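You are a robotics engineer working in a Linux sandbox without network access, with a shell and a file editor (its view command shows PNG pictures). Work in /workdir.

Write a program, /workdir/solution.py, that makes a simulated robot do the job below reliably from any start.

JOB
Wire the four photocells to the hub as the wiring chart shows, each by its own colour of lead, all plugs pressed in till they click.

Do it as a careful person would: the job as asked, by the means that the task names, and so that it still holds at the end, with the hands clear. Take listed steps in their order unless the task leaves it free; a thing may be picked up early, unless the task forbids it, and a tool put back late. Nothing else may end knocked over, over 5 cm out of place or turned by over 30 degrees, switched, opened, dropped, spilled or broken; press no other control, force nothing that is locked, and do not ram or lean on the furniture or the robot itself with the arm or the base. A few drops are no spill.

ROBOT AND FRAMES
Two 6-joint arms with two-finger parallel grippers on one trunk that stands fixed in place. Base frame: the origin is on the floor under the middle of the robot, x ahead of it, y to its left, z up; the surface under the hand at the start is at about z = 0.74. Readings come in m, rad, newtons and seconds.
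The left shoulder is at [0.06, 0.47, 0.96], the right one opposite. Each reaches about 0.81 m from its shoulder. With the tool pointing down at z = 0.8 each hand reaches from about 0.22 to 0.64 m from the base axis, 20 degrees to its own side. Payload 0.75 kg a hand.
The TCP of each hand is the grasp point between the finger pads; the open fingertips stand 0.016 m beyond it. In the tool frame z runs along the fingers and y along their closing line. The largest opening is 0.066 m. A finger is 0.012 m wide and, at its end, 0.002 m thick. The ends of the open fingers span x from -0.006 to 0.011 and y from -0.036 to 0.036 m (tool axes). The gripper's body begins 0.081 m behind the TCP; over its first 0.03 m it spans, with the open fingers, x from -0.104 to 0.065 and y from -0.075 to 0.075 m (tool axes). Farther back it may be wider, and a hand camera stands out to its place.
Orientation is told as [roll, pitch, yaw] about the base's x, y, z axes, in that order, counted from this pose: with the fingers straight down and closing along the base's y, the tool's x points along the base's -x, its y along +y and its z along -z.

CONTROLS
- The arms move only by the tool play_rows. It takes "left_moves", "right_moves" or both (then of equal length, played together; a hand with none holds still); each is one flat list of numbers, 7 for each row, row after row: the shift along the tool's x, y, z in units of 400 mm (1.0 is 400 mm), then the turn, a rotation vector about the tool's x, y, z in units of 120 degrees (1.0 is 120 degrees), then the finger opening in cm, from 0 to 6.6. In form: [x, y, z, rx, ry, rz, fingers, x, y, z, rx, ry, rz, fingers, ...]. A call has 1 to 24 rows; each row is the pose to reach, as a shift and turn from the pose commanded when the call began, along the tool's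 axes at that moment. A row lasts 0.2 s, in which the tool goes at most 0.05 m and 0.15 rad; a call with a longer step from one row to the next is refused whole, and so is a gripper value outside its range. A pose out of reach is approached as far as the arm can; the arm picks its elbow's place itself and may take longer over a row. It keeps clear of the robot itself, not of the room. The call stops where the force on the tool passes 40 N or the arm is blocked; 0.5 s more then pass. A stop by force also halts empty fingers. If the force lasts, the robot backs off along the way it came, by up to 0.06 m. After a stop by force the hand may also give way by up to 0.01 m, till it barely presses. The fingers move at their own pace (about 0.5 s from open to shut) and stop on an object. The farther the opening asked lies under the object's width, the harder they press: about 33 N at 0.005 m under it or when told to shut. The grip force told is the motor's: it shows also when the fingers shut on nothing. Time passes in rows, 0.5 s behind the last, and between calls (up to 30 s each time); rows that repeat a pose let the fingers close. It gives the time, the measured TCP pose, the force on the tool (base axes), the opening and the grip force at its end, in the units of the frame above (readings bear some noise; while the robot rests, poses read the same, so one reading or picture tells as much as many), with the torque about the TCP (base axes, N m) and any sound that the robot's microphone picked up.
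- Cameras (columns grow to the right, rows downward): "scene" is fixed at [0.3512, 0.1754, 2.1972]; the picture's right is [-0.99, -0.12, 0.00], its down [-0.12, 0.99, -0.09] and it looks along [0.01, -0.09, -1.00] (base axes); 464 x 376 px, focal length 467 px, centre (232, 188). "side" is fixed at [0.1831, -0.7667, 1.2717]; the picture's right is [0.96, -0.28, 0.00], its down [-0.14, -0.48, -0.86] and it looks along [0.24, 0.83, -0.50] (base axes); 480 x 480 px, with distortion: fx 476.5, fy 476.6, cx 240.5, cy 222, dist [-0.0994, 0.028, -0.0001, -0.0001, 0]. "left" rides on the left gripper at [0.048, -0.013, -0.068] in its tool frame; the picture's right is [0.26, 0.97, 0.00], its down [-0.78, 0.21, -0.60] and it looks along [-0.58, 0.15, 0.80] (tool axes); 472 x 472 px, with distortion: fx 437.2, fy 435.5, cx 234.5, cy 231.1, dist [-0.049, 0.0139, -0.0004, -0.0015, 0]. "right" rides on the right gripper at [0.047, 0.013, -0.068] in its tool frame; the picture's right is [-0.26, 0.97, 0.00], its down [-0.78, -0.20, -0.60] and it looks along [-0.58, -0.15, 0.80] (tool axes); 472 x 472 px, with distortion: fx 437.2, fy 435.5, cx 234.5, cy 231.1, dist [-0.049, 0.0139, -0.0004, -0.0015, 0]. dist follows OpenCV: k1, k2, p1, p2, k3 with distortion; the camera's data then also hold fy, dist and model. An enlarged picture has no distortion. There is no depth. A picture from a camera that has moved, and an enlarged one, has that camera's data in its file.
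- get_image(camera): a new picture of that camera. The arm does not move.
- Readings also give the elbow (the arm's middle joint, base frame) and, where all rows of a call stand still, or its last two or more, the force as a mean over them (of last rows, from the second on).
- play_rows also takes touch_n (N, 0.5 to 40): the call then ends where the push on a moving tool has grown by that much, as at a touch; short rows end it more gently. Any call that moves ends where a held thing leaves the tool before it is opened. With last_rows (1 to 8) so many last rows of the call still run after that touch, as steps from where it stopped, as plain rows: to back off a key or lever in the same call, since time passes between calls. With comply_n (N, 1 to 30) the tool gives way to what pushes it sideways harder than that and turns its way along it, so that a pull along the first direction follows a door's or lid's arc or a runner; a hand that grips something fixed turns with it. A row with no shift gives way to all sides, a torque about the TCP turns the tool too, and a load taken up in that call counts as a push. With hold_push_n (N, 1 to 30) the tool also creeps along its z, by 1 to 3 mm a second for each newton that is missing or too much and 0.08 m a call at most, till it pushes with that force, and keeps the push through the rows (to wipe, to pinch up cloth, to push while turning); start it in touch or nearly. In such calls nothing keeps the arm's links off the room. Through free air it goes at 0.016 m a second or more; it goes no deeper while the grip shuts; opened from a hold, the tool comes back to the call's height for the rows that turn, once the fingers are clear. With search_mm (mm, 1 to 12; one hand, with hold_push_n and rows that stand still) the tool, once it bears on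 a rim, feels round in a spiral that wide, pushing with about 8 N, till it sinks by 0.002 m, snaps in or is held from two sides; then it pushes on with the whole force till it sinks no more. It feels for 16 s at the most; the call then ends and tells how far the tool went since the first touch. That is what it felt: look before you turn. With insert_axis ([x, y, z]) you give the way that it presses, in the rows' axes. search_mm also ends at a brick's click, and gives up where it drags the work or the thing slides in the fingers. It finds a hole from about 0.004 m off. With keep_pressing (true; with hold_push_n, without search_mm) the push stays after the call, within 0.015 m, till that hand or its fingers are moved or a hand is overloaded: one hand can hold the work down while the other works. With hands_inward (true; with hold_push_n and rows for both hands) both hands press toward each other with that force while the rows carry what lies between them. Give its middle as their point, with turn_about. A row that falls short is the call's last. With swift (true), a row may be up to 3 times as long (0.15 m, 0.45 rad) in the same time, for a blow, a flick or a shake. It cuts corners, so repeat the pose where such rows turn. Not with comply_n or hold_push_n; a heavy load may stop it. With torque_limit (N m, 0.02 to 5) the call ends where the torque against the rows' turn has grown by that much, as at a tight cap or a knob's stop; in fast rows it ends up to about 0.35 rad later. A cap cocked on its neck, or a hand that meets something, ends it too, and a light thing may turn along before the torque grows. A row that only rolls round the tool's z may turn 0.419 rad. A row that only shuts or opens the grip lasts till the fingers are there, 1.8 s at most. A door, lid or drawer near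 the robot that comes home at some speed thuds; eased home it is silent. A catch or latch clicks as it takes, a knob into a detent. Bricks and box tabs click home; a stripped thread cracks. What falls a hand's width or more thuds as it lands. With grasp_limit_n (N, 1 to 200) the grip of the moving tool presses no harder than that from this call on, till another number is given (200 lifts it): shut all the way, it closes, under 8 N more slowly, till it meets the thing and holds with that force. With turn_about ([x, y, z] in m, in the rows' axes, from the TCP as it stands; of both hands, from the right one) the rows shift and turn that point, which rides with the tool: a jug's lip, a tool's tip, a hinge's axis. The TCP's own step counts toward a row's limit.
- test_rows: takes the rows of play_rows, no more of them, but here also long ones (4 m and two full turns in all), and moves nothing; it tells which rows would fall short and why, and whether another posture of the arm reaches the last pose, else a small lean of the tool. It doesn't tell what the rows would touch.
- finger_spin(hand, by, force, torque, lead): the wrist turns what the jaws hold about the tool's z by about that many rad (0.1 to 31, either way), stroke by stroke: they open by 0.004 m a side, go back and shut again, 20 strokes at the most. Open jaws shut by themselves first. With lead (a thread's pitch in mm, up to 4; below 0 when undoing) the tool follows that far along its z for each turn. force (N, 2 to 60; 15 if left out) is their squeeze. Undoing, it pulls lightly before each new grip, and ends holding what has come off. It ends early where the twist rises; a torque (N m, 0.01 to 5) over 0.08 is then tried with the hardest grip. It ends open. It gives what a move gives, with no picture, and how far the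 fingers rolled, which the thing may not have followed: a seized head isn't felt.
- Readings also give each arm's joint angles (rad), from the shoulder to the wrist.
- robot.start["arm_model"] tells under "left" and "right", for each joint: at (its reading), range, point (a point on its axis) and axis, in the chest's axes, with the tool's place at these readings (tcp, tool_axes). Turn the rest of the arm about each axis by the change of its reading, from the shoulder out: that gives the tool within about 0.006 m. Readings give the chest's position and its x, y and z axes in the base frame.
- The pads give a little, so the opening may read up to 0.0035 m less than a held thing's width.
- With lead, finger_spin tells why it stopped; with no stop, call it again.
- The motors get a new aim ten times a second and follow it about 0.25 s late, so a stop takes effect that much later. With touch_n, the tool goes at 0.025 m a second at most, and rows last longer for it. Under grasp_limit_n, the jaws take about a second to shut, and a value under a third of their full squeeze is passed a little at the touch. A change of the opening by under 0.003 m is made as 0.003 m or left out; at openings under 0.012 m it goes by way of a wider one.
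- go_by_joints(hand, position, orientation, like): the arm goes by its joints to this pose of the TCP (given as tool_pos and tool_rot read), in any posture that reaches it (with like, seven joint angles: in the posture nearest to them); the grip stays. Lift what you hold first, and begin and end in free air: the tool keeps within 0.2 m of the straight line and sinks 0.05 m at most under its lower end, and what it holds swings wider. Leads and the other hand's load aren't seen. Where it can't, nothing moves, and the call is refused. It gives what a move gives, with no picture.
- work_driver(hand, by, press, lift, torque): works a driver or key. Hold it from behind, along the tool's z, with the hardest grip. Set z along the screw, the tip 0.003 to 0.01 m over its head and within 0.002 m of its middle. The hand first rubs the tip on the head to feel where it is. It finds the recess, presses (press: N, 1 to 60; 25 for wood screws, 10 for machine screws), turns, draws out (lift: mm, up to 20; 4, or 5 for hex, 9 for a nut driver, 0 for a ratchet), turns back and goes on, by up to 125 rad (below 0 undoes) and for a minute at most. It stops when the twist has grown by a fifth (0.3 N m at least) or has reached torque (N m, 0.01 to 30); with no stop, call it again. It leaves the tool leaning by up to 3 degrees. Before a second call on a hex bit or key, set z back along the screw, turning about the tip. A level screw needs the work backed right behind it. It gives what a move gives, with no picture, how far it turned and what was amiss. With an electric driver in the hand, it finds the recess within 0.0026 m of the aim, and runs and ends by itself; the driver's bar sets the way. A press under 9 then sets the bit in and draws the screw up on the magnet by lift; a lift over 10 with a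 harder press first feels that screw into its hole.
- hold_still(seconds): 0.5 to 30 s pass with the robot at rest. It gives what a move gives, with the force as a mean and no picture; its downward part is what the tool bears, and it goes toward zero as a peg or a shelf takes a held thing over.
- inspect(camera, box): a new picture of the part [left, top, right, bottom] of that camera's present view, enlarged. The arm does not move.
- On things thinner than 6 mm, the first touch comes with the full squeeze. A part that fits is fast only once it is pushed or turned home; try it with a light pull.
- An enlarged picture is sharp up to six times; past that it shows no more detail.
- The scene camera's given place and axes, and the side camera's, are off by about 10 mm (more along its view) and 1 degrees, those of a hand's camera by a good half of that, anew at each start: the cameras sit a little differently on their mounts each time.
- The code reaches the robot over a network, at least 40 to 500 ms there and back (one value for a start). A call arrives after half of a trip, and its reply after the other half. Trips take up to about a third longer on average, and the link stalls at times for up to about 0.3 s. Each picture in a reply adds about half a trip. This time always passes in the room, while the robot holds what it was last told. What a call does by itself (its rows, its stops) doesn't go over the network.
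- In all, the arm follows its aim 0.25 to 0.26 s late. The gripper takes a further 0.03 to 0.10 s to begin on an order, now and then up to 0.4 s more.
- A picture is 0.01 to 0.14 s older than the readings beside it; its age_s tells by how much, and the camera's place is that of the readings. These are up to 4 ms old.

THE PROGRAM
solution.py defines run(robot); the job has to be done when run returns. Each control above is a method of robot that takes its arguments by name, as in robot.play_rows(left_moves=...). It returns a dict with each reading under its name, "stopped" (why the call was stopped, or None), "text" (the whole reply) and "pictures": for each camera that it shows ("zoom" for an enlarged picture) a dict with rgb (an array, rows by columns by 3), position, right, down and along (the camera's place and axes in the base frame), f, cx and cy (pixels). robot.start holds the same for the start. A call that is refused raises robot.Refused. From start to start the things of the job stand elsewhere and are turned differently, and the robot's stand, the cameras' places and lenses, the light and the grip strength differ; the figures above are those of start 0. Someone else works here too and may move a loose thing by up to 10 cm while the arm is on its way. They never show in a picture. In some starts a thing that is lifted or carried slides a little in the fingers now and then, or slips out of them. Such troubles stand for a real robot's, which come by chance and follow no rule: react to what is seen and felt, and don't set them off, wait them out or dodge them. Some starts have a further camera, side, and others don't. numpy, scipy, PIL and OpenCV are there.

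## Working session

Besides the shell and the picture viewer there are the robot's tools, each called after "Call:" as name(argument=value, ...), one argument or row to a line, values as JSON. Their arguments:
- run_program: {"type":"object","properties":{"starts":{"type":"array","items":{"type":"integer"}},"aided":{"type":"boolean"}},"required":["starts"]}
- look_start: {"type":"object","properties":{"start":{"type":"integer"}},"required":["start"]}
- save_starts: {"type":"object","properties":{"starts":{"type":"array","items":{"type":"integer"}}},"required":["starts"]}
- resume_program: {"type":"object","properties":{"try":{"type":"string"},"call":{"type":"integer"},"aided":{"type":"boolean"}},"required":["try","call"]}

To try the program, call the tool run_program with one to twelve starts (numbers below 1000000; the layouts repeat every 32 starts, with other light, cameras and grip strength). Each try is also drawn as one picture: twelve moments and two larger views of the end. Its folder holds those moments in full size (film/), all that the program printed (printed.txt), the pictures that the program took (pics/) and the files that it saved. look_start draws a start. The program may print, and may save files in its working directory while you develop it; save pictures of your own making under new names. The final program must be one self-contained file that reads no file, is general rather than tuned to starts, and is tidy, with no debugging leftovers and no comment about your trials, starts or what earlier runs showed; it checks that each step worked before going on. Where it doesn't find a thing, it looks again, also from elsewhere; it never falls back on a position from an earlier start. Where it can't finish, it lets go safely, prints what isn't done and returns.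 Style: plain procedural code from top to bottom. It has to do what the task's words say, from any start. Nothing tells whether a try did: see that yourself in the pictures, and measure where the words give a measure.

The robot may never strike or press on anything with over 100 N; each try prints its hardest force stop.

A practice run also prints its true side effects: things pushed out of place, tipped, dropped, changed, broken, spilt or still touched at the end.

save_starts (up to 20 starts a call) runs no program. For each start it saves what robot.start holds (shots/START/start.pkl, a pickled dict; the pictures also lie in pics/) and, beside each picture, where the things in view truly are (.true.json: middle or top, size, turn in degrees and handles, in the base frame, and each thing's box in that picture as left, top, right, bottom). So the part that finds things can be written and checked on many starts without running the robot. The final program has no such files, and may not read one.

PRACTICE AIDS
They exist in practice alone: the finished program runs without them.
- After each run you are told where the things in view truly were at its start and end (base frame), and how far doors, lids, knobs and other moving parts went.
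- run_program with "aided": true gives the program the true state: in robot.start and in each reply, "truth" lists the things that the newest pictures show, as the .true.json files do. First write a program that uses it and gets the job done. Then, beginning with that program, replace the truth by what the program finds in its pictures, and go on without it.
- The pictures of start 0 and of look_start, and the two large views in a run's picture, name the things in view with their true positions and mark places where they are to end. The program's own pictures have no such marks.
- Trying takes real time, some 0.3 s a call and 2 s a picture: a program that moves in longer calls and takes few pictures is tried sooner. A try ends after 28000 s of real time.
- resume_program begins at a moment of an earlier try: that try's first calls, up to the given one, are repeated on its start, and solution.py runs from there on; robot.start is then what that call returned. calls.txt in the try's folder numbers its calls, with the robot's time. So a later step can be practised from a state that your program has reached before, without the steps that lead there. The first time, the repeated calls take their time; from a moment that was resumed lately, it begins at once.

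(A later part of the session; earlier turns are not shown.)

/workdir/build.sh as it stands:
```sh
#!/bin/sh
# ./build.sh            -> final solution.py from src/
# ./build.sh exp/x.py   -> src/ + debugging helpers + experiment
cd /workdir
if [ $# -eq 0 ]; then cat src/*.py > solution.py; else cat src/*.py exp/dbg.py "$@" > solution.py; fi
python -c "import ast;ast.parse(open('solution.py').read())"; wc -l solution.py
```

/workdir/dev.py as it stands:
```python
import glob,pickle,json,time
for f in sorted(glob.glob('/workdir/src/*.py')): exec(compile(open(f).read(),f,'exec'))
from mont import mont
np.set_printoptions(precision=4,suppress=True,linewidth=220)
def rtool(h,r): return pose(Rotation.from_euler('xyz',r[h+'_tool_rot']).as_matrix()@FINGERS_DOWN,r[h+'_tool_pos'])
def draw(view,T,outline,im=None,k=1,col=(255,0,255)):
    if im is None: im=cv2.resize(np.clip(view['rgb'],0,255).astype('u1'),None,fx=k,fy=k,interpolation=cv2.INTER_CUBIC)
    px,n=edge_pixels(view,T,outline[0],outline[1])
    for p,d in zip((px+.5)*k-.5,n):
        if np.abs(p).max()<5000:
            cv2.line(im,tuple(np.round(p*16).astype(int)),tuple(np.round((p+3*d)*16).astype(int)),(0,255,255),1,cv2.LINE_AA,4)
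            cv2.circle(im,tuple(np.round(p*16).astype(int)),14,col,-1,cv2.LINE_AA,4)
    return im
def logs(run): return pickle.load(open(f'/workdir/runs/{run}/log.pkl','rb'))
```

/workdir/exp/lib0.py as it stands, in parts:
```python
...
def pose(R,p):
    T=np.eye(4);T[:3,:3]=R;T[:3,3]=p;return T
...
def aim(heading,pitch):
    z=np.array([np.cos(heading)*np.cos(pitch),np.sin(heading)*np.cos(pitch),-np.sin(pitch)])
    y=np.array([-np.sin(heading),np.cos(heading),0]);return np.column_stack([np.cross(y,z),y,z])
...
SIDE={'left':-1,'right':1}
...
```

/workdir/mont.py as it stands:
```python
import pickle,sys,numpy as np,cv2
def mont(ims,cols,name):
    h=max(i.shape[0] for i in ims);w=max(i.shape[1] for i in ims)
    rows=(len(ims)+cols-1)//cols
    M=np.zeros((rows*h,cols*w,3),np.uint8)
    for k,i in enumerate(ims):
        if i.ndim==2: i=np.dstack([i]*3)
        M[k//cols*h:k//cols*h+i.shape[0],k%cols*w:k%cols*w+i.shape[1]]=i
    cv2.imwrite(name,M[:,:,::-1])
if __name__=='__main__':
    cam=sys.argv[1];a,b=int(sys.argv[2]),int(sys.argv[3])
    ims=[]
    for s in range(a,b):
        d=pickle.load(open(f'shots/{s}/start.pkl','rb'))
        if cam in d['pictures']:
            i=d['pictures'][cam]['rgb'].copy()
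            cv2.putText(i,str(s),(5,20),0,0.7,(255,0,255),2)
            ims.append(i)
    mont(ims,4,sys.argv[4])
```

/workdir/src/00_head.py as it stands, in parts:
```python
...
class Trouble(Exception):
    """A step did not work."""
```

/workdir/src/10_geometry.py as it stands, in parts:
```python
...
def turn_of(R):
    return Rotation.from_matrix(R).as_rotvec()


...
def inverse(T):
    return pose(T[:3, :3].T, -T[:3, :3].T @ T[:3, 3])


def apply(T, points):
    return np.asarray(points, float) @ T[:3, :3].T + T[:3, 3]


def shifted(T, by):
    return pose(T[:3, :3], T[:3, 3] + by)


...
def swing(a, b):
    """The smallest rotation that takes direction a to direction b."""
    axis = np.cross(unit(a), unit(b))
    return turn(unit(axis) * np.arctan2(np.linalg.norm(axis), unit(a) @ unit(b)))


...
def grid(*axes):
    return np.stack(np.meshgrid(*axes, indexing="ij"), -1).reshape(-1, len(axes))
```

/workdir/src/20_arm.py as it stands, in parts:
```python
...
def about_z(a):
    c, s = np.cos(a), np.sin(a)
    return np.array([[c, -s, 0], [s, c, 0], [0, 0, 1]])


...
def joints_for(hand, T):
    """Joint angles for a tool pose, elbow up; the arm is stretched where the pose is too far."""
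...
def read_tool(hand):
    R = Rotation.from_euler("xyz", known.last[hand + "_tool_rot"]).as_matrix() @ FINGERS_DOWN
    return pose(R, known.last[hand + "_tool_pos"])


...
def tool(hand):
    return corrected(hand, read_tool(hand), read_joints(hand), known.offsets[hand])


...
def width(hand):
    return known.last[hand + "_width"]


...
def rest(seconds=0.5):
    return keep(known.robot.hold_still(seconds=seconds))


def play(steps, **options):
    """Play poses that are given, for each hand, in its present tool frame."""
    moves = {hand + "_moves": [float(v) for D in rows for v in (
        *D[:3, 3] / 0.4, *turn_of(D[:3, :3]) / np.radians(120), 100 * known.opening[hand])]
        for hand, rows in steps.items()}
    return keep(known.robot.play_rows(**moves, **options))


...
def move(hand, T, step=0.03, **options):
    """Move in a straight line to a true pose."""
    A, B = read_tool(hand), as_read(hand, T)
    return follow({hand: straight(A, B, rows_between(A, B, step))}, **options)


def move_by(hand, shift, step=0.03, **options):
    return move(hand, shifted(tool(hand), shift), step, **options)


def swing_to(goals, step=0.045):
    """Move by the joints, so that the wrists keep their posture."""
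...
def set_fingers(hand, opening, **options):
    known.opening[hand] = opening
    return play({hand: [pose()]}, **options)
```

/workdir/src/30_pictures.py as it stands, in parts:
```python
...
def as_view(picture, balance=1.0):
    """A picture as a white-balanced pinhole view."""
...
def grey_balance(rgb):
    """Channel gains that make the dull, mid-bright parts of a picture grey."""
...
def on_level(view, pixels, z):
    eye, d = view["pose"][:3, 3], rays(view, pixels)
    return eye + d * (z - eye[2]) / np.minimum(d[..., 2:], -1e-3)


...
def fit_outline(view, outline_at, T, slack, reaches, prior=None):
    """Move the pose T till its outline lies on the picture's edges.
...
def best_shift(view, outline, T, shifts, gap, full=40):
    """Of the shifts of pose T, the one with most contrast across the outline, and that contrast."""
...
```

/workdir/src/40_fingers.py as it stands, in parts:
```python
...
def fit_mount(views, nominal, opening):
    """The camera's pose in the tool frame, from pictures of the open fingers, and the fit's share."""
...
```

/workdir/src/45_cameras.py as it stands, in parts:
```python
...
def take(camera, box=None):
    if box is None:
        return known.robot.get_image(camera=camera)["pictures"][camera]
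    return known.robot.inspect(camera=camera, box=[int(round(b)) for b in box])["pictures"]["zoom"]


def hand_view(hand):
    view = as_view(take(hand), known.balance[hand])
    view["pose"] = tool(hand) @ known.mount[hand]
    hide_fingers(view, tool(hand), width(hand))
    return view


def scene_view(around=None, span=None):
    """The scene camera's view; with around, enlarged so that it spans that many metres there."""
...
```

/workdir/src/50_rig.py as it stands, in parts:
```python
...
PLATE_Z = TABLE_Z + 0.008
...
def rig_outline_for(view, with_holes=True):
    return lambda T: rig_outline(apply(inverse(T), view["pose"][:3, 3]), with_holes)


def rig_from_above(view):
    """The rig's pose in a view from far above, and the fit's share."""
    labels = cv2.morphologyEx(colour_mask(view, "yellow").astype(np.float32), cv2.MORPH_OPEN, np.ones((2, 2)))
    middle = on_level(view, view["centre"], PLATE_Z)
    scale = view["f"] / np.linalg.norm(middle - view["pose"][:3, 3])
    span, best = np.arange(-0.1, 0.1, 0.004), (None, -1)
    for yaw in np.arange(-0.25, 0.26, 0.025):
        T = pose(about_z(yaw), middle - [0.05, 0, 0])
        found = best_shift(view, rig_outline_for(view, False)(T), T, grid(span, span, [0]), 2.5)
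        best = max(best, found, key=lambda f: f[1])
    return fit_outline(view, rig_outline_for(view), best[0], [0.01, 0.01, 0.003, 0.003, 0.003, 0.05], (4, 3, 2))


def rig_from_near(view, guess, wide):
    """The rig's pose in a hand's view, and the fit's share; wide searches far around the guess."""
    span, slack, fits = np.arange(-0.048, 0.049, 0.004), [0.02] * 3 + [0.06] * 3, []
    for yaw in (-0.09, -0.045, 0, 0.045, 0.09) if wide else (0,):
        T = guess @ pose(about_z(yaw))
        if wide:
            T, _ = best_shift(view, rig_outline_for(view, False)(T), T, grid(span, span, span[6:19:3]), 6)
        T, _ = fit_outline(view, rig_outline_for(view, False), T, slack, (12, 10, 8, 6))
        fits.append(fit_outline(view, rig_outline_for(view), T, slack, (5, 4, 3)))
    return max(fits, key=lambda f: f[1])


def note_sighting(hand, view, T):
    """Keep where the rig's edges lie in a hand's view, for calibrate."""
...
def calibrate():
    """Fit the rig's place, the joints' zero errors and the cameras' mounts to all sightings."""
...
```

```bash
cd /workdir; python - <<'E'
import re
s=open('src/50_rig.py').read()
a=s.index('def rig_from_above');b=s.index('def rig_from_near')
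s=s[:a]+'''def rig_from_above(view, guess, reach):
    """The rig's pose within reach of a guess in a view from far above, and the fit's share."""
    pixel = np.linalg.norm(guess[:3, 3] - view["pose"][:3, 3]) / view["f"]
    span, best = np.arange(-reach, reach, 3 * pixel), (None, -1)
    for yaw in np.arange(-0.15, 0.16, 0.03):
        T = guess @ pose(about_z(yaw))
        found = best_shift(view, rig_outline_for(view, False)(T), T, grid(span, span, [0]), 2.5)
        best = max(best, found, key=lambda f: f[1])
    return fit_outline(view, rig_outline_for(view), best[0], [0.01, 0.01, 0.003, 0.003, 0.003, 0.05], (4, 3, 2))


'''+s[b:]
open('src/50_rig.py','w').write(s)
E
cat > src/60_survey.py <<'E'


# ---------------------------------------------------------------- getting to know the bench

OPEN = 0.066


def park_pose(hand):
    return pose(aim(0, np.pi / 2), [0.27, 0.57 * SIDE[hand], 1.0])


def begin(robot):
    known.robot, known.last = robot, robot.start
    known.opening = {hand: OPEN for hand in SIDE}
    known.offsets = {hand: np.zeros(6) for hand in SIDE}
    known.balance = {name: grey_balance(picture["rgb"]) for name, picture in robot.start["pictures"].items()}
    known.finger_mount, known.sightings, known.calibration = {}, [], np.zeros(28)
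    known.scene_error = pose()


def find_mounts():
    """Park the hands, and find each hand's camera from how it sees the open fingers on the way."""
    views = {hand: [as_view(known.robot.start["pictures"][hand])] for hand in SIDE}
    nominal = {hand: inverse(read_tool(hand)) @ views[hand][0]["pose"] for hand in SIDE}
    for shift in ([0.1, 0, 0], [0.05, 0, -0.08], [0, 0, 0]):
        swing_to({hand: shifted(park_pose(hand), shift) for hand in SIDE})
        for hand in SIDE:
            views[hand].append(as_view(take(hand)))
    for hand in SIDE:
        known.finger_mount[hand], share = fit_mount(views[hand], nominal[hand], width(hand))
        if share < 0.5:
            raise Trouble(f"the {hand} camera does not show its fingers")
    known.mount = dict(known.finger_mount)


def find_rig():
    """Find the rig in the scene camera. Returns the enlarged view of it."""
    picture = take("scene")
    known.balance["scene"] = grey_balance(picture["rgb"])
    known.scene = as_view(picture, known.balance["scene"])
    rig = pose(p=[0.37, 0, PLATE_Z])
    for span, reach in ((0.75, 0.25), (0.4, 0.02)):
        view = scene_view(apply(rig, [0.05, 0, 0]), span)
        rig, share = rig_from_above(view, pose(p=rig[:3, 3]), reach)
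    if share < 0.4:
        raise Trouble("the rig is not in view")
    known.rig = known.rig_guess = pose(about_z(turn_of(rig[:3, :3])[2]), [*rig[:2, 3], PLATE_Z])
    return view, rig


def sight_rig(hand, wide=False):
    """Look at the rig with a hand's camera and improve the calibration. Tells whether it was seen."""
    view = hand_view(hand)
    T, share = rig_from_near(view, known.rig, wide)
    if share < 0.5:
        return False
    note_sighting(hand, view, T)
    calibrate()
    return True


def survey_rig(hand):
    """Look at the rig from several postures, which shows the errors of the arm's readings."""
    seen = 0
    for heading, dip, back, up in ((0.3, 1.57, 0.15, 0.22), (0.9, 1.57, 0.08, 0.19), (1.2, 0.9, 0.2, 0.15),
                                   (0.8, 1.1, 0.16, 0.15), (0.2, 0.9, 0.15, 0.14), (0.1, 1.2, 0.1, 0.2)):
        heading *= -SIDE[hand]
        T = pose(aim(heading, dip), apply(known.rig, [0.05, 0, up]) - about_z(heading) @ [back, 0, 0])
        swing_to({hand: T})
        rest()
        seen += sight_rig(hand, wide=seen < 2)
    swing_to({hand: park_pose(hand)})
    if seen < 3:
        raise Trouble(f"the {hand} camera does not find the rig")


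def survey():
    find_mounts()
    view, rig = find_rig()
    for hand in SIDE:
        survey_rig(hand)
    rig, _ = fit_outline(view, rig_outline_for(view), rig, [0.01, 0.01, 0.02, 0.01, 0.01, 0.05], (3, 2, 2))
    known.scene_error = known.rig @ inverse(rig)
    known.scene["pose"] = known.scene_error @ known.scene["pose"]
E
cat > exp/dbg.py <<'E'


# ======== development helpers (not part of the final program)
import pickle, time, os
np.set_printoptions(precision=4, suppress=True, linewidth=200)
LOG = []
def truth(name, r=None):
    return [t for t in (r or known.last).get('truth', []) if t['name'] == name]
def true_plugs(c, r=None):
    out = []
    for t in truth(c + ' plug', r):
        yaw, tilt = np.radians([t.get('yaw', 0), t.get('tilt', 0)])
        out.append((np.array(t['centre']), t.get('yaw'), t.get('tilt')))
    return out
def say(h, tag=''):
    r = known.last; T = tool(h)
    print(tag, r['time_s'], T[:3, 3], 'z', T[:3, 2].round(3), 'F', r[h + '_ft_force'], 'w', r[h + '_width'], r[h + '_grip_force'], r['stopped'] or '')
def extra(r=None):
    r = r or known.last
    print('   ', {k: v for k, v in r.items() if k not in ('text', 'truth', 'pictures', 'time_s', 'stopped') and not k.startswith(('left_', 'right_', 'chest')) and 'joints allow' not in k})
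def snap(cam, box=None, tag=''):
    r = known.robot.inspect(camera=cam, box=[int(b) for b in box]) if box is not None else known.robot.get_image(camera=cam)
    p = r['pictures']['zoom' if box is not None else cam]
    LOG.append(dict(cam=cam, tag=tag, pic=p, truth=r.get('truth'), tool={h: tool(h) for h in SIDE}, width={h: width(h) for h in SIDE}))
    return r
def around(cam, X, size, tag=''):
    c = known.cams[cam]; d = np.array(X) - c['position']; z = d @ c['along']
    u = c['cx'] + c['f'] * (d @ c['right']) / z; v = c['cy'] + c['f'] * (d @ c['down']) / z
    H, W = c['rgb'].shape[:2]
    u = np.clip(u, size / 2, W - size / 2); v = np.clip(v, size / 2, H - size / 2)
    return snap(cam, [u - size / 2, v - size / 2, u + size / 2, v + size / 2], tag)
def dump():
    pickle.dump(LOG, open('log.pkl', 'wb'))
    save_state()
def save_state(name='state.pkl'):
    pickle.dump({k: v for k, v in vars(known).items() if k not in ('robot',)}, open(name, 'wb'))
def show_calibration():
    print('rig', known.rig[:3, 3], turn_of(known.rig[:3, :3])[2], 'rms', calibrate(), 'sightings', len(known.sightings))
    for h in SIDE: print(h, np.degrees(known.offsets[h]).round(2), known.mount[h][:3, 3])
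def settle(h, T, n=4, tol=0.001):
    for k in range(n):
        e = T[:3, 3] - tool(h)[:3, 3]
        if np.linalg.norm(e) < tol: break
        move(h, T)
    return T[:3, 3] - tool(h)[:3, 3]
E
cat > exp/e4.py <<'E'
def run(robot):
    t0=time.time()
    begin(robot); known.cams=robot.start['pictures']
    survey(); show_calibration(); print('real',time.time()-t0,known.last['time_s'],'cpu',time.process_time())
    snap('scene'); 
    for c in ('blue','green','red','yellow'): print(c,true_plugs(c))
    print(os.getcwd())
    dump()
E
./build.sh exp/e4.py
```

```text
679 solution.py
```

Call:
run_program(
  starts=[0,1,2],
  aided=true,
)

```text
start 0: the program ran to its end; ended at 84 s after 51 calls; force stops 0; side effects: none; picture: runs/007_start0/film.png
truly, at the start (base frame, m): yellow lead middle [0.463, -0.377, 0.743]; yellow plug middle [0.349, -0.318, 0.746], turned -106.0 degrees; yellow plug middle [0.335, -0.365, 0.746], turned -106.0 degrees; green lead middle [0.386, 0.276, 0.743]; green plug middle [0.289, 0.343, 0.746], turned -130.0 degrees; green plug middle [0.258, 0.306, 0.746], turned -130.0 degrees; blue lead middle [0.521, 0.461, 0.743]; blue plug middle [0.396, 0.489, 0.746], turned -92.0 degrees; blue plug middle [0.394, 0.441, 0.746], turned -92.0 degrees; red lead middle [0.373, -0.105, 0.743]; red plug middle [0.277, -0.038, 0.746], turned -58.0 degrees; red plug middle [0.303, -0.078, 0.746], turned -58.0 degrees; wiring chart middle [0.701, 0.09, 0.873], turned -83.0 degrees
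truly, at the end (base frame, m): yellow lead middle [0.463, -0.377, 0.743]; yellow plug middle [0.349, -0.318, 0.746], turned -106.0 degrees; yellow plug middle [0.335, -0.365, 0.746], turned -106.0 degrees; green lead middle [0.386, 0.276, 0.743]; green plug middle [0.289, 0.343, 0.746], turned -130.0 degrees; green plug middle [0.258, 0.306, 0.746], turned -130.0 degrees; blue lead middle [0.521, 0.461, 0.743]; blue plug middle [0.396, 0.489, 0.746], turned -92.0 degrees; blue plug middle [0.394, 0.441, 0.746], turned -92.0 degrees; red lead middle [0.373, -0.105, 0.743]; red plug middle [0.277, -0.038, 0.746], turned -58.0 degrees; red plug middle [0.303, -0.078, 0.746], turned -58.0 degrees; short belt module middle [0.325, -0.72, 0.747], turned -91.0 degrees; long belt module middle [0.235, -0.735, 0.747], turned -88.0 degrees; long belt module middle [0.415, -0.735, 0.747], turned -91.0 degrees; long belt module middle [0.325, -0.835, 0.747], turned -93.0 degrees
rig [0.405  0.0844 0.7478] 0.008058417639279777 rms 0.5700479373392172 sightings 12
left [-0.44  0.18  0.19 -0.9  -0.55 -2.79] [ 0.0468 -0.0152 -0.0752]
right [ 0.16  0.36 -0.66  1.05 -1.73  2.43] [ 0.0497  0.0103 -0.0645]
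real 68.33729004859924 82.6 cpu 4.782977909
blue [(array([0.396, 0.489, 0.746]), -92.0, 90), (array([0.394, 0.441, 0.746]), -92.0, 90)]
green [(array([0.289, 0.343, 0.746]), -130.0, 90), (array([0.258, 0.306, 0.746]), -130.0, 90)]
red [(array([ 0.277, -0.038,  0.746]), -58.0, 90), (array([ 0.303, -0.078,  0.746]), -58.0, 90)]
yellow [(array([ 0.349, -0.318,  0.746]), -106.0, 90), (array([ 0.335, -0.365,  0.746]), -106.0, 90)]
/workdir/runs/007_start0

start 1: the program ran to its end; ended at 60 s after 51 calls; force stops 0; side effects: none; picture: runs/007_start1/film.png
truly, at the start (base frame, m): yellow lead middle [0.349, -0.313, 0.744]; yellow plug middle [0.229, -0.296, 0.746], turned -89.0 degrees; yellow plug middle [0.219, -0.343, 0.746], turned -83.0 degrees; green lead middle [0.35, 0.241, 0.743]; green plug middle [0.222, 0.23, 0.746], turned -74.0 degrees; green plug middle [0.235, 0.184, 0.746], turned -74.0 degrees; blue lead middle [0.387, 0.338, 0.743]; blue plug middle [0.26, 0.325, 0.746], turned -74.0 degrees; blue plug middle [0.274, 0.279, 0.746], turned -74.0 degrees; red lead middle [0.388, -0.255, 0.744]; red plug middle [0.269, -0.208, 0.746], turned -101.0 degrees; red plug middle [0.261, -0.255, 0.746], turned -101.0 degrees; wiring chart middle [0.652, 0.111, 0.873], turned -89.0 degrees
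truly, at the end (base frame, m): yellow lead middle [0.349, -0.313, 0.744]; yellow plug middle [0.229, -0.296, 0.746], turned -89.0 degrees; yellow plug middle [0.219, -0.343, 0.746], turned -83.0 degrees; green lead middle [0.35, 0.241, 0.743]; green plug middle [0.222, 0.23, 0.746], turned -74.0 degrees; green plug middle [0.235, 0.184, 0.746], turned -74.0 degrees; blue lead middle [0.387, 0.338, 0.743]; blue plug middle [0.26, 0.325, 0.746], turned -74.0 degrees; blue plug middle [0.274, 0.279, 0.746], turned -74.0 degrees; red lead middle [0.388, -0.255, 0.744]; red plug middle [0.269, -0.208, 0.746], turned -101.0 degrees; red plug middle [0.261, -0.255, 0.746], turned -101.0 degrees; short belt module middle [0.275, -0.77, 0.747], turned -91.0 degrees; long belt module middle [0.365, -0.785, 0.747], turned -91.0 degrees; long belt module middle [0.185, -0.785, 0.747], turned -88.0 degrees; long belt module middle [0.275, -0.885, 0.747], turned -93.0 degrees
rig [0.3533 0.0291 0.7485] -0.004184865584664481 rms 0.5591605717276051 sightings 12
left [-0.21  0.02 -0.55  1.14 -0.39  5.07] [ 0.0471 -0.0117 -0.0693]
right [-0.53  0.17 -0.05  0.8  -0.23  1.05] [ 0.0424  0.0127 -0.0637]
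real 54.958473682403564 59.4 cpu 4.75517875
blue [(array([0.26 , 0.325, 0.746]), -74.0, 90), (array([0.274, 0.279, 0.746]), -74.0, 90)]
green [(array([0.222, 0.23 , 0.746]), -74.0, 90), (array([0.235, 0.184, 0.746]), -74.0, 90)]
red [(array([ 0.269, -0.208,  0.746]), -101.0, 90), (array([ 0.261, -0.255,  0.746]), -101.0, 90)]
yellow [(array([ 0.229, -0.296,  0.746]), -89.0, 90), (array([ 0.219, -0.343,  0.746]), -83.0, 90)]
/workdir/runs/007_start1

start 2: the program ran to its end; ended at 65 s after 51 calls; force stops 0; side effects: none; picture: runs/007_start2/film.png
truly, at the start (base frame, m): yellow lead middle [0.364, -0.3, 0.743]; yellow plug middle [0.271, -0.211, 0.746], turned -123.0 degrees; yellow plug middle [0.245, -0.251, 0.746], turned -123.0 degrees; green lead middle [0.496, 0.397, 0.743]; green plug middle [0.368, 0.389, 0.746], turned -76.0 degrees; green plug middle [0.38, 0.343, 0.746], turned -76.0 degrees; blue lead middle [0.497, 0.497, 0.743]; blue plug middle [0.37, 0.507, 0.746], turned -83.0 degrees; blue plug middle [0.375, 0.459, 0.746], turned -83.0 degrees; red lead middle [0.476, -0.158, 0.743]; red plug middle [0.387, -0.067, 0.746], turned -125.0 degrees; red plug middle [0.359, -0.106, 0.746], turned -125.0 degrees; wiring chart middle [0.642, 0.092, 0.873], turned -86.0 degrees
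truly, at the end (base frame, m): yellow lead middle [0.364, -0.3, 0.743]; yellow plug middle [0.271, -0.211, 0.746], turned -123.0 degrees; yellow plug middle [0.245, -0.251, 0.746], turned -123.0 degrees; green lead middle [0.496, 0.397, 0.743]; green plug middle [0.368, 0.389, 0.746], turned -76.0 degrees; green plug middle [0.38, 0.343, 0.746], turned -76.0 degrees; blue lead middle [0.497, 0.497, 0.743]; blue plug middle [0.37, 0.507, 0.746], turned -83.0 degrees; blue plug middle [0.375, 0.459, 0.746], turned -83.0 degrees; red lead middle [0.476, -0.158, 0.743]; red plug middle [0.387, -0.067, 0.746], turned -125.0 degrees; red plug middle [0.359, -0.106, 0.746], turned -125.0 degrees; short belt module middle [0.275, -0.67, 0.747], turned -91.0 degrees; long belt module middle [0.365, -0.685, 0.747], turned -91.0 degrees; long belt module middle [0.275, -0.785, 0.747], turned -93.0 degrees; short belt module middle [0.365, -0.785, 0.747], turned -93.0 degrees
rig [0.3576 0.1276 0.7479] -0.009840795820952541 rms 0.6088601974012438 sightings 12
left [-0.59  0.05 -0.09  2.4  -2.3  -2.04] [ 0.0543 -0.0026 -0.0695]
right [-2.02 -0.38  0.15  3.69  0.72 -1.09] [ 0.0459  0.0151 -0.0646]
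real 57.282212257385254 64.5 cpu 4.61299858
blue [(array([0.37 , 0.507, 0.746]), -83.0, 90), (array([0.375, 0.459, 0.746]), -83.0, 90)]
green [(array([0.368, 0.389, 0.746]), -76.0, 90), (array([0.38 , 0.343, 0.746]), -76.0, 90)]
red [(array([ 0.387, -0.067,  0.746]), -125.0, 90), (array([ 0.359, -0.106,  0.746]), -125.0, 90)]
yellow [(array([ 0.271, -0.211,  0.746]), -123.0, 90), (array([ 0.245, -0.251,  0.746]), -123.0, 90)]
/workdir/runs/007_start2
```

```bash
cd /workdir
cat >> exp/dbg.py <<'E'
def resume(robot, path):
    vars(known).update(pickle.load(open(path, 'rb')))
    known.robot = robot
    rest()
E
cat > exp/e5.py <<'E'
def run(robot):
    resume(robot,'/workdir/runs/007_start0/state.pkl'); h='left'
    c,yaw,_=min(true_plugs('blue',snap('scene')),key=lambda p:p[0][1]); a=np.radians(yaw-90); u=np.array([np.cos(a),np.sin(a),0])
    t=np.radians(35); R=aim(a+np.pi,np.pi/2+t)
    corner=np.array([-0.002,0,0.016]); P=c-0.004*u; P[2]=0.7415
    T=pose(R,P-R@corner); known.opening[h]=0.035
    print(joints_for(h,T))
    swing_to({h:shifted(T,0.08*UP)}); print(settle(h,shifted(T,0.02*UP))); snap(h,tag='pre')
    move(h,shifted(T,-0.01*UP),step=0.004,touch_n=5); say(h,'touch'); print('corner',apply(tool(h),corner))
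    around('side',c,160)
    print(settle(h,T)); say(h); print('corner',apply(tool(h),corner))
    set_fingers(h,0); say(h,'grip'); print(true_plugs('blue')); snap(h,tag='grip')
    W=tool(h); tip=apply(inverse(W),c+0.025*u); axis=W[:3,:3].T@u; print('tip',tip,'axis',axis)
    move_by(h,0.12*UP); say(h); print(true_plugs('blue'), apply(tool(h),tip-0.025*axis)); snap(h,tag='lifted')
    S=apply(known.rig,PORTS[0]); 
    R=aim(-0.2,np.radians(35)); R=swing(R@axis,-UP)@R
    T=pose(R,S-R@tip); print(joints_for(h,T))
    swing_to({h:shifted(T,0.1*UP)}); say(h); print(true_plugs('blue'), apply(tool(h),tip-0.025*axis))
    move(h,shifted(T,0.015*UP)); snap(h,tag='hover')
    for k in range(5):
        move(h,shifted(T,0.005*UP)); print('tip err',apply(tool(h),tip)-S,true_plugs('blue'), apply(tool(h),tip-0.025*axis))
    snap(h,tag='hover'); around('side',S,100); around('scene',S,80)
    known.tip,known.axis=tip,axis; save_state()
    r=play({h:[pose()]*3},hold_push_n=20,search_mm=5,insert_axis=[float(v) for v in axis]); say(h,'search'); extra(); print(r['text'][:600])
    print('tip err',apply(tool(h),tip)-S,true_plugs('blue'))
    snap(h,tag='in'); around('side',S,100)
    set_fingers(h,0.03); say(h); print(true_plugs('blue'))
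    move_by(h,-0.05*tool(h)[:3,2]+0.02*UP); print(true_plugs('blue'));snap(h,tag='out'); around('side',S,200)
    dump()
E
./build.sh exp/e5.py; tail -3 runs/007_start0/calls.txt
```

```text
704 solution.py
49 76.7 s get_image
50 82.6 s play_rows
51 83.2 s get_image
```

Call:
resume_program(
  try="007_start0",
  call=51,
  aided=true,
)

```text
start 0: the program ran to its end; ended at 144 s after 36 calls; force stops 0; side effects: none; picture: runs/008_start0/film.png
truly, at the start (base frame, m): yellow lead middle [0.463, -0.377, 0.743]; yellow plug middle [0.349, -0.318, 0.746], turned -106.0 degrees; yellow plug middle [0.335, -0.365, 0.746], turned -106.0 degrees; green lead middle [0.386, 0.276, 0.743]; green plug middle [0.289, 0.343, 0.746], turned -130.0 degrees; green plug middle [0.258, 0.306, 0.746], turned -130.0 degrees; blue lead middle [0.521, 0.461, 0.743]; blue plug middle [0.396, 0.489, 0.746], turned -92.0 degrees; blue plug middle [0.394, 0.441, 0.746], turned -92.0 degrees; red lead middle [0.373, -0.105, 0.743]; red plug middle [0.277, -0.038, 0.746], turned -58.0 degrees; red plug middle [0.303, -0.078, 0.746], turned -58.0 degrees; wiring chart middle [0.701, 0.09, 0.873], turned -83.0 degrees
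truly, at the end (base frame, m): yellow lead middle [0.463, -0.377, 0.743]; yellow plug middle [0.349, -0.318, 0.746], turned -106.0 degrees; yellow plug middle [0.335, -0.365, 0.746], turned -106.0 degrees; green lead middle [0.386, 0.276, 0.743]; green plug middle [0.289, 0.343, 0.746], turned -130.0 degrees; green plug middle [0.258, 0.306, 0.746], turned -130.0 degrees; blue lead middle [0.461, 0.242, 0.789]; blue plug middle [0.42, 0.419, 0.747], turned -162.0 degrees; blue plug middle [0.401, 0.175, 0.801], turned -92.0 degrees; red lead middle [0.373, -0.105, 0.743]; red plug middle [0.277, -0.038, 0.746], turned -58.0 degrees; red plug middle [0.303, -0.078, 0.746], turned -58.0 degrees; short belt module middle [0.325, -0.72, 0.747], turned -91.0 degrees; long belt module middle [0.235, -0.735, 0.747], turned -88.0 degrees; long belt module middle [0.415, -0.735, 0.747], turned -91.0 degrees; wiring chart middle [0.701, 0.09, 0.873], turned -83.0 degrees
rray([0.396, 0.492, 0.747]), -92.0, 90), (array([0.39 , 0.436, 0.859]), -91.0, 91)] [0.3906 0.4412 0.8584]
[ 0.9752  0.4316  2.2567 -2.0142  0.6919  2.6308]
 110.1 [0.4017 0.1849 0.9265] z [ 0.819 -0.138 -0.557] F [4.8, -5.5, -2.0] w 0.0115 33.0 
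[(array([0.415, 0.441, 0.749]), 164.0, 81), (array([0.408, 0.178, 0.916]), -92.0, 1)] [0.4111 0.184  0.9139]
tip err [-0.0015  0.0004  0.004 ] [(array([0.42 , 0.419, 0.747]), -163.0, 90), (array([0.401, 0.175, 0.817]), -93.0, 1)] [0.4028 0.1797 0.8148]
tip err [-0.0011 -0.0017  0.0034] [(array([0.42 , 0.419, 0.747]), -163.0, 90), (array([0.401, 0.172, 0.816]), -93.0, 1)] [0.4031 0.1777 0.8142]
tip err [-0.0012 -0.0014  0.0032] [(array([0.42 , 0.419, 0.747]), -163.0, 90), (array([0.401, 0.173, 0.816]), -93.0, 1)] [0.403 0.178 0.814]
tip err [-0.0017  0.0007  0.0021] [(array([0.42 , 0.419, 0.747]), -163.0, 90), (array([0.401, 0.175, 0.815]), -92.0, 1)] [0.4027 0.1801 0.8129]
tip err [-0.0014  0.0023  0.0015] [(array([0.42 , 0.419, 0.747]), -163.0, 90), (array([0.401, 0.176, 0.814]), -92.0, 1)] [0.403  0.1815 0.8123]
search 138.5 [0.3938 0.181  0.8104] z [ 0.835 -0.159 -0.527] F [-3.4, 0.6, 4.0] w 0.0115 33.2 stopped in row 3 (left hand): it sank and bears again, or is held from two sides; the commanded pose is now the measured one
    {'the left tool went since the first touch': [-0.0021, 0.0002, -0.0082], 'heard': 'snap', 'stopped in row 3 (left hand)': 'it sank and bears again, or is held from two sides; the commanded pose is now the measured one'}
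time_s: 138.5
left_tool_pos: [0.3935, 0.1796, 0.8132]
left_tool_rot: [-0.11, -1.021, -0.053]
left_ft_force: [-3.4, 0.6, 4.0]
left_mean force: [-0.47, 1.76, 9.98]
left_wrist_torque: [0.11, 0.08, -0.07]
left_width: 0.0115
left_grip_force: 33.2
left_joint angles: [1.004, 0.497, 0.0, 2.258, -2.072, 0.794, 2.812]
left_elbow: [0.1651, 0.3049, 1.195]
right_tool_pos: [0.2627, -0.57, 0.9939]
right_tool_rot: [0.033, 0.039, 0.049]
right_ft_force: [0.1, -0.8, -0.6]
right_mean force: [0.54, -0.2, 0.0]
right_wrist_torque: [0.01, 0.0, 0.0]
right_width: 0.0659
right_grip_force: 0.0
right_joint angles: [-0.466
tip err [ 0.0007 -0.0005 -0.0126] [(array([0.42 , 0.419, 0.747]), -162.0, 90), (array([0.401, 0.175, 0.801]), -92.0, 3)]
 141.2 [0.3936 0.1809 0.8102] z [ 0.834 -0.158 -0.529] F [-0.9, 0.8, 0.3] w 0.0294 0.0 
[(array([0.42 , 0.419, 0.747]), -162.0, 90), (array([0.401, 0.175, 0.801]), -92.0, 2)]
[(array([0.42 , 0.419, 0.747]), -162.0, 90), (array([0.401, 0.175, 0.801]), -92.0, 2)]
```

```bash
cd /workdir; head -20 runs/008_start0/printed.txt; cat > lg.py <<'E'
import sys,pickle
from mont import mont
L=pickle.load(open(f'runs/{sys.argv[1]}/log.pkl','rb'))
idx=[int(a) for a in sys.argv[3:]] or range(len(L))
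print([(i,L[i]['cam'],L[i]['tag']) for i in idx])
mont([L[i]['pic']['rgb'] for i in idx],int(sys.argv[2]),'tmp/a.png')
E
python lg.py 008_start0 3 1 2 3 6 7 8 9 10 12
```

```text
[0.0725 0.7699 1.5979 0.0219 1.3843 0.0267]
[ 0.0025 -0.0001  0.0026]
touch 95.2 [0.4045 0.44   0.7687] z [-0.573  0.021 -0.819] F [-0.1, 0.3, -1.7] w 0.0349 0.1 stopped in row 4 (left hand): the force on the tool changed by as much as was asked; the commanded pose now lies on the row's line, as far along as the tool got
corner [0.3969 0.4402 0.7545]
[-0.0011  0.0007  0.0005]
 100.4 [0.4066 0.4399 0.7552] z [-0.572  0.021 -0.82 ] F [-7.9, -0.2, 3.1] w 0.0349 0.0 
corner [0.3991 0.4402 0.741 ]
grip 101.8 [0.4067 0.4401 0.7552] z [-0.572  0.021 -0.82 ] F [-4.3, 0.2, 1.7] w 0.0118 33.6 
[(array([0.396, 0.489, 0.746]), -92.0, 90), (array([0.394, 0.435, 0.746]), -91.0, 90)]
tip [0.0257 0.0003 0.0292] axis [ 0.82   -0.0061  0.5724]
 104.4 [0.4035 0.4403 0.8674] z [-0.589  0.021 -0.808] F [0.0, -0.1, -4.2] w 0.0118 33.2 
[(array([0.396, 0.492, 0.747]), -92.0, 90), (array([0.39 , 0.436, 0.859]), -91.0, 91)] [0.3906 0.4412 0.8584]
[ 0.9752  0.4316  2.2567 -2.0142  0.6919  2.6308]
 110.1 [0.4017 0.1849 0.9265] z [ 0.819 -0.138 -0.557] F [4.8, -5.5, -2.0] w 0.0115 33.0 
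[(array([0.415, 0.441, 0.749]), 164.0, 81), (array([0.408, 0.178, 0.916]), -92.0, 1)] [0.4111 0.184  0.9139]
tip err [-0.0015  0.0004  0.004 ] [(array([0.42 , 0.419, 0.747]), -163.0, 90), (array([0.401, 0.175, 0.817]), -93.0, 1)] [0.4028 0.1797 0.8148]
tip err [-0.0011 -0.0017  0.0034] [(array([0.42 , 0.419, 0.747]), -163.0, 90), (array([0.401, 0.172, 0.816]), -93.0, 1)] [0.4031 0.1777 0.8142]
tip err [-0.0012 -0.0014  0.0032] [(array([0.42 , 0.419, 0.747]), -163.0, 90), (array([0.401, 0.173, 0.816]), -93.0, 1)] [0.403 0.178 0.814]
tip err [-0.0017  0.0007  0.0021] [(array([0.42 , 0.419, 0.747]), -163.0, 90), (array([0.401, 0.175, 0.815]), -92.0, 1)] [0.4027 0.1801 0.8129]
tip err [-0.0014  0.0023  0.0015] [(array([0.42 , 0.419, 0.747]), -163.0, 90), (array([0.401, 0.176, 0.814]), -92.0, 1)] [0.403  0.1815 0.8123]
[(1, 'left', 'pre'), (2, 'side', ''), (3, 'left', 'grip'), (6, 'left', 'hover'), (7, 'side', ''), (8, 'scene', ''), (9, 'left', 'in'), (10, 'side', ''), (12, 'side', '')]
```

View /workdir/tmp/a.png

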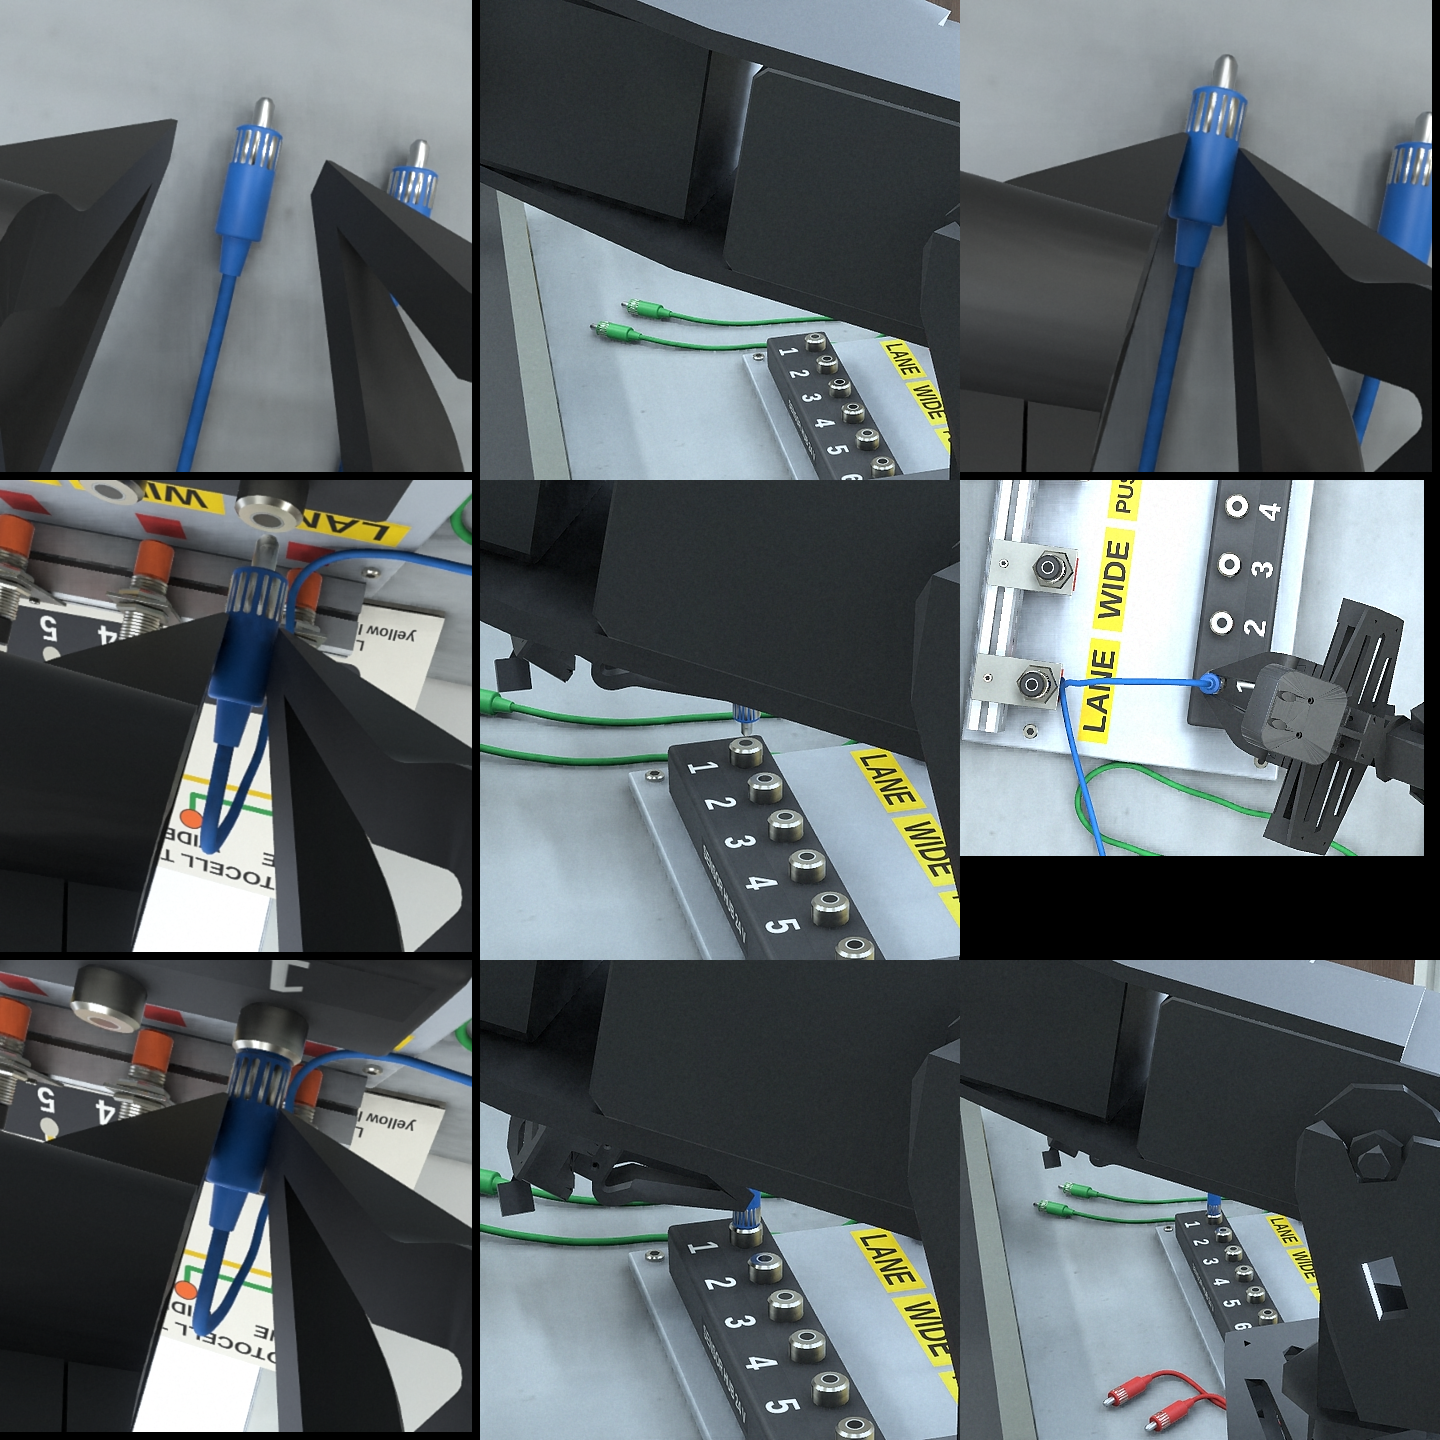

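```bash
cd /workdir
ls runs/008_start0 runs/008_start0/film; cat runs/008_start0/calls.txt | tail -38 | cut -c1-60 | paste - - 
```

```text
runs/008_start0:
calls.txt
film
film.png
log.pkl
pics
printed.txt
solution.py
state.pkl

runs/008_start0/film:
00_0s.png
01_12s.png
02_24s.png
03_37s.png
04_47s.png
05_58s.png
06_76s.png
07_83s.png
08_90s.png
09_102s.png
10_117s.png
11_144s.png
50 82.6 s play_rows	51 83.2 s get_image
52 84.8 s hold_still	53 85.2 s get_image
54 87.8 s play_rows	55 89.3 s play_rows
56 90.4 s play_rows	57 91.6 s play_rows
58 92.7 s play_rows	59 93.2 s get_image
60 95.2 s play_rows	61 95.6 s inspect
62 97.0 s play_rows	63 98.2 s play_rows
64 99.3 s play_rows	65 100.4 s play_rows
66 101.8 s play_rows	67 102.2 s get_image
68 104.4 s play_rows	69 104.8 s get_image
70 110.1 s play_rows	71 111.6 s play_rows
72 112.1 s get_image	73 113.5 s play_rows
74 114.6 s play_rows	75 115.8 s play_rows
76 117.0 s play_rows	77 118.1 s play_rows
78 118.5 s get_image	79 119.2 s inspect
80 119.9 s inspect	81 138.5 s play_rows
82 138.9 s get_image	83 139.7 s inspect
84 141.2 s play_rows	85 142.7 s play_rows
86 143.2 s get_image	87 143.8 s inspect
```

View /workdir/runs/008_start0/film.png

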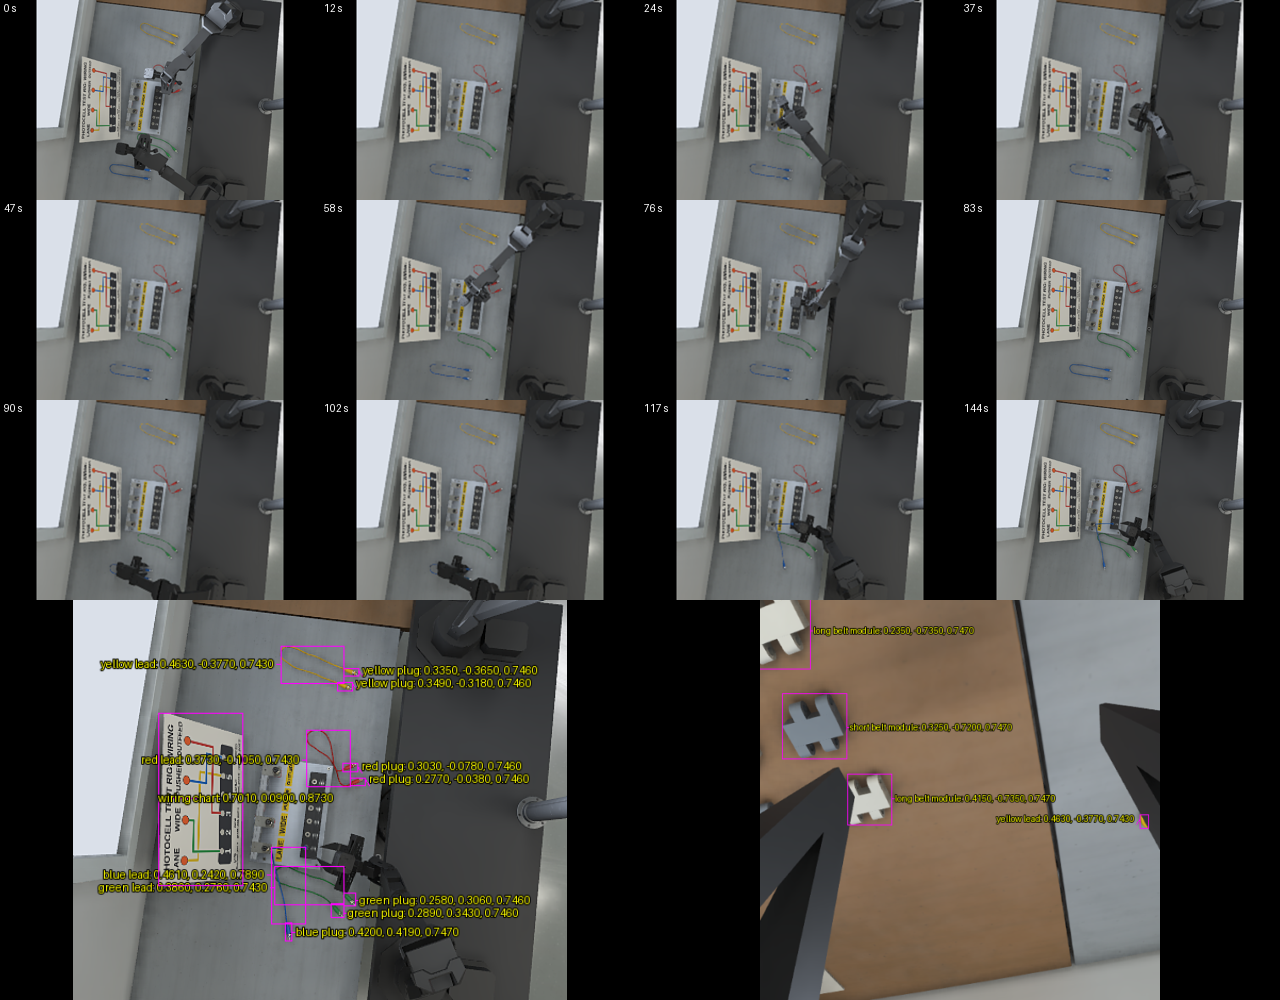

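```bash
cd /workdir; cat > tmp/rigs.py <<'E'
exec(open('dev.py').read())
out=[]
for s in range(32):
    d=pickle.load(open(f'shots/{s}/start.pkl','rb'));p=d['pictures']['scene'];v=as_view(p,grey_balance(p['rgb']))
    tr=json.load(open(glob.glob(f'shots/{s}/**/*scene*.true.json',recursive=True)[0]))
    tr=tr if isinstance(tr,list) else tr.get('things',tr)
    err=[np.array(t['centre'])-on_level(v,np.array([t['box'][0]+t['box'][2],t['box'][1]+t['box'][3]])/2-.5,t['centre'][2]) for t in tr if 'plug' in t['name']]
    e=np.median(err,0)
    best=(None,-1)
    for yaw in np.arange(-.06,.07,.03):
        T=pose(about_z(yaw),[.37,0,PLATE_Z]);a=np.arange(-.2,.2,.003)
        best=max(best,best_shift(v,rig_outline_for(v,False)(T),T,grid(a[20:-20],a,[0]),1.2),key=lambda f:f[1])
    P=best[0][:3,3]+e;ch=[t for t in tr if 'chart' in t['name']][0]
    out.append(P)
    print(s,P[:2].round(3),round(best[1],2),'chart',(np.array(ch['centre'])-P)[:2].round(2),ch['yaw'],'|',' '.join(f"{t['name'][0]}({t['centre'][0]:.2f},{t['centre'][1]:.2f})" for t in {t['name']:t for t in tr if 'plug' in t['name']}.values()), 'side' in d['pictures'])
pickle.dump(out,open('tmp/rigs.pkl','wb'))
E
python tmp/rigs.py
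```

```text
Traceback (most recent call last):
  File "/workdir/tmp/rigs.py", line 7, in <module>
    err=[np.array(t['centre'])-on_level(v,np.array([t['box'][0]+t['box'][2],t['box'][1]+t['box'][3]])/2-.5,t['centre'][2]) for t in tr if 'plug' in t['name']]
                                                    ~^^^^^^^
KeyError: 'box'
```

```bash
cd /workdir; f=$(find shots/0 -name '*scene*.true.json'); echo $f; head -c 900 $f
```

```text
shots/0/pics/000_scene.true.json
{"time_s": 0.0, "things": [{"name": "yellow lead", "centre": [0.463, -0.377, 0.743], "corners": [[0.357, -0.371, 0.746], [0.543, -0.418, 0.742], [0.55, -0.386, 0.742], [0.371, -0.325, 0.746]], "top_z": 0.747, "box": [195, 43, 254, 78]}, {"name": "yellow plug", "centre": [0.349, -0.318, 0.746], "size": [0.013, 0.013, 0.05], "yaw": -106.0, "tilt": 90, "foot_top_z": [0.74, 0.753], "box": [248, 77, 262, 85]}, {"name": "yellow plug", "centre": [0.335, -0.365, 0.746], "size": [0.013, 0.013, 0.05], "yaw": -106.0, "tilt": 90, "foot_top_z": [0.74, 0.753], "box": [254, 64, 268, 71]}, {"name": "green lead", "centre": [0.386, 0.276, 0.743], "corners": [[0.276, 0.292, 0.746], [0.467, 0.241, 0.742], [0.478, 0.273, 0.742], [0.306, 0.328, 0.746]], "top_z": 0.747, "box": [189, 250, 254, 286]}, {"name": "green plug", "centre": [0.289, 0.343, 0.746], "size": [0.013, 0.013, 0.05], "yaw": -130.0, "tilt": 90,
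```

```bash
cd /workdir; sed -i "s/if 'plug' in t\['name'\]\]$/if 'plug' in t['name'] and 'box' in t]/" tmp/rigs.py; python tmp/rigs.py
```

```text
0 [0.399 0.08 ] 0.58 chart [0.3  0.01] -83.0 | y(0.34,-0.36) g(0.26,0.31) b(0.39,0.44) r(0.30,-0.08) True
1 [0.346 0.033] 0.69 chart [0.31 0.08] -89.0 | y(0.22,-0.34) g(0.23,0.18) b(0.27,0.28) r(0.26,-0.26) True
2 [0.359 0.128] 0.56 chart [ 0.28 -0.04] -86.0 | y(0.24,-0.25) g(0.38,0.34) b(0.38,0.46) r(0.36,-0.11) True
3 [0.401 0.03 ] 0.47 chart [0.3  0.04] -85.0 | y(0.43,-0.39) g(0.41,0.26) b(0.26,0.30) r(0.39,-0.21) True
4 [ 0.298 -0.02 ] 0.74 chart [0.28 0.08] -90.0 | y(0.23,-0.47) g(0.23,0.22) b(0.35,0.35) r(0.28,-0.26) True
5 [ 0.349 -0.021] 0.69 chart [ 0.33 -0.07] -90.0 | y(0.35,-0.32) g(0.23,0.10) b(0.21,0.23) r(0.26,-0.20) TrueTraceback (most recent call last):
  File "/workdir/tmp/rigs.py", line 13, in <module>
    P=best[0][:3,3]+e;ch=[t for t in tr if 'chart' in t['name']][0]
                         ~~~~~~~~~~~~~~~~~~~~~~~~~~~~~~~~~~~~~~~^^^
IndexError: list index out of range
```

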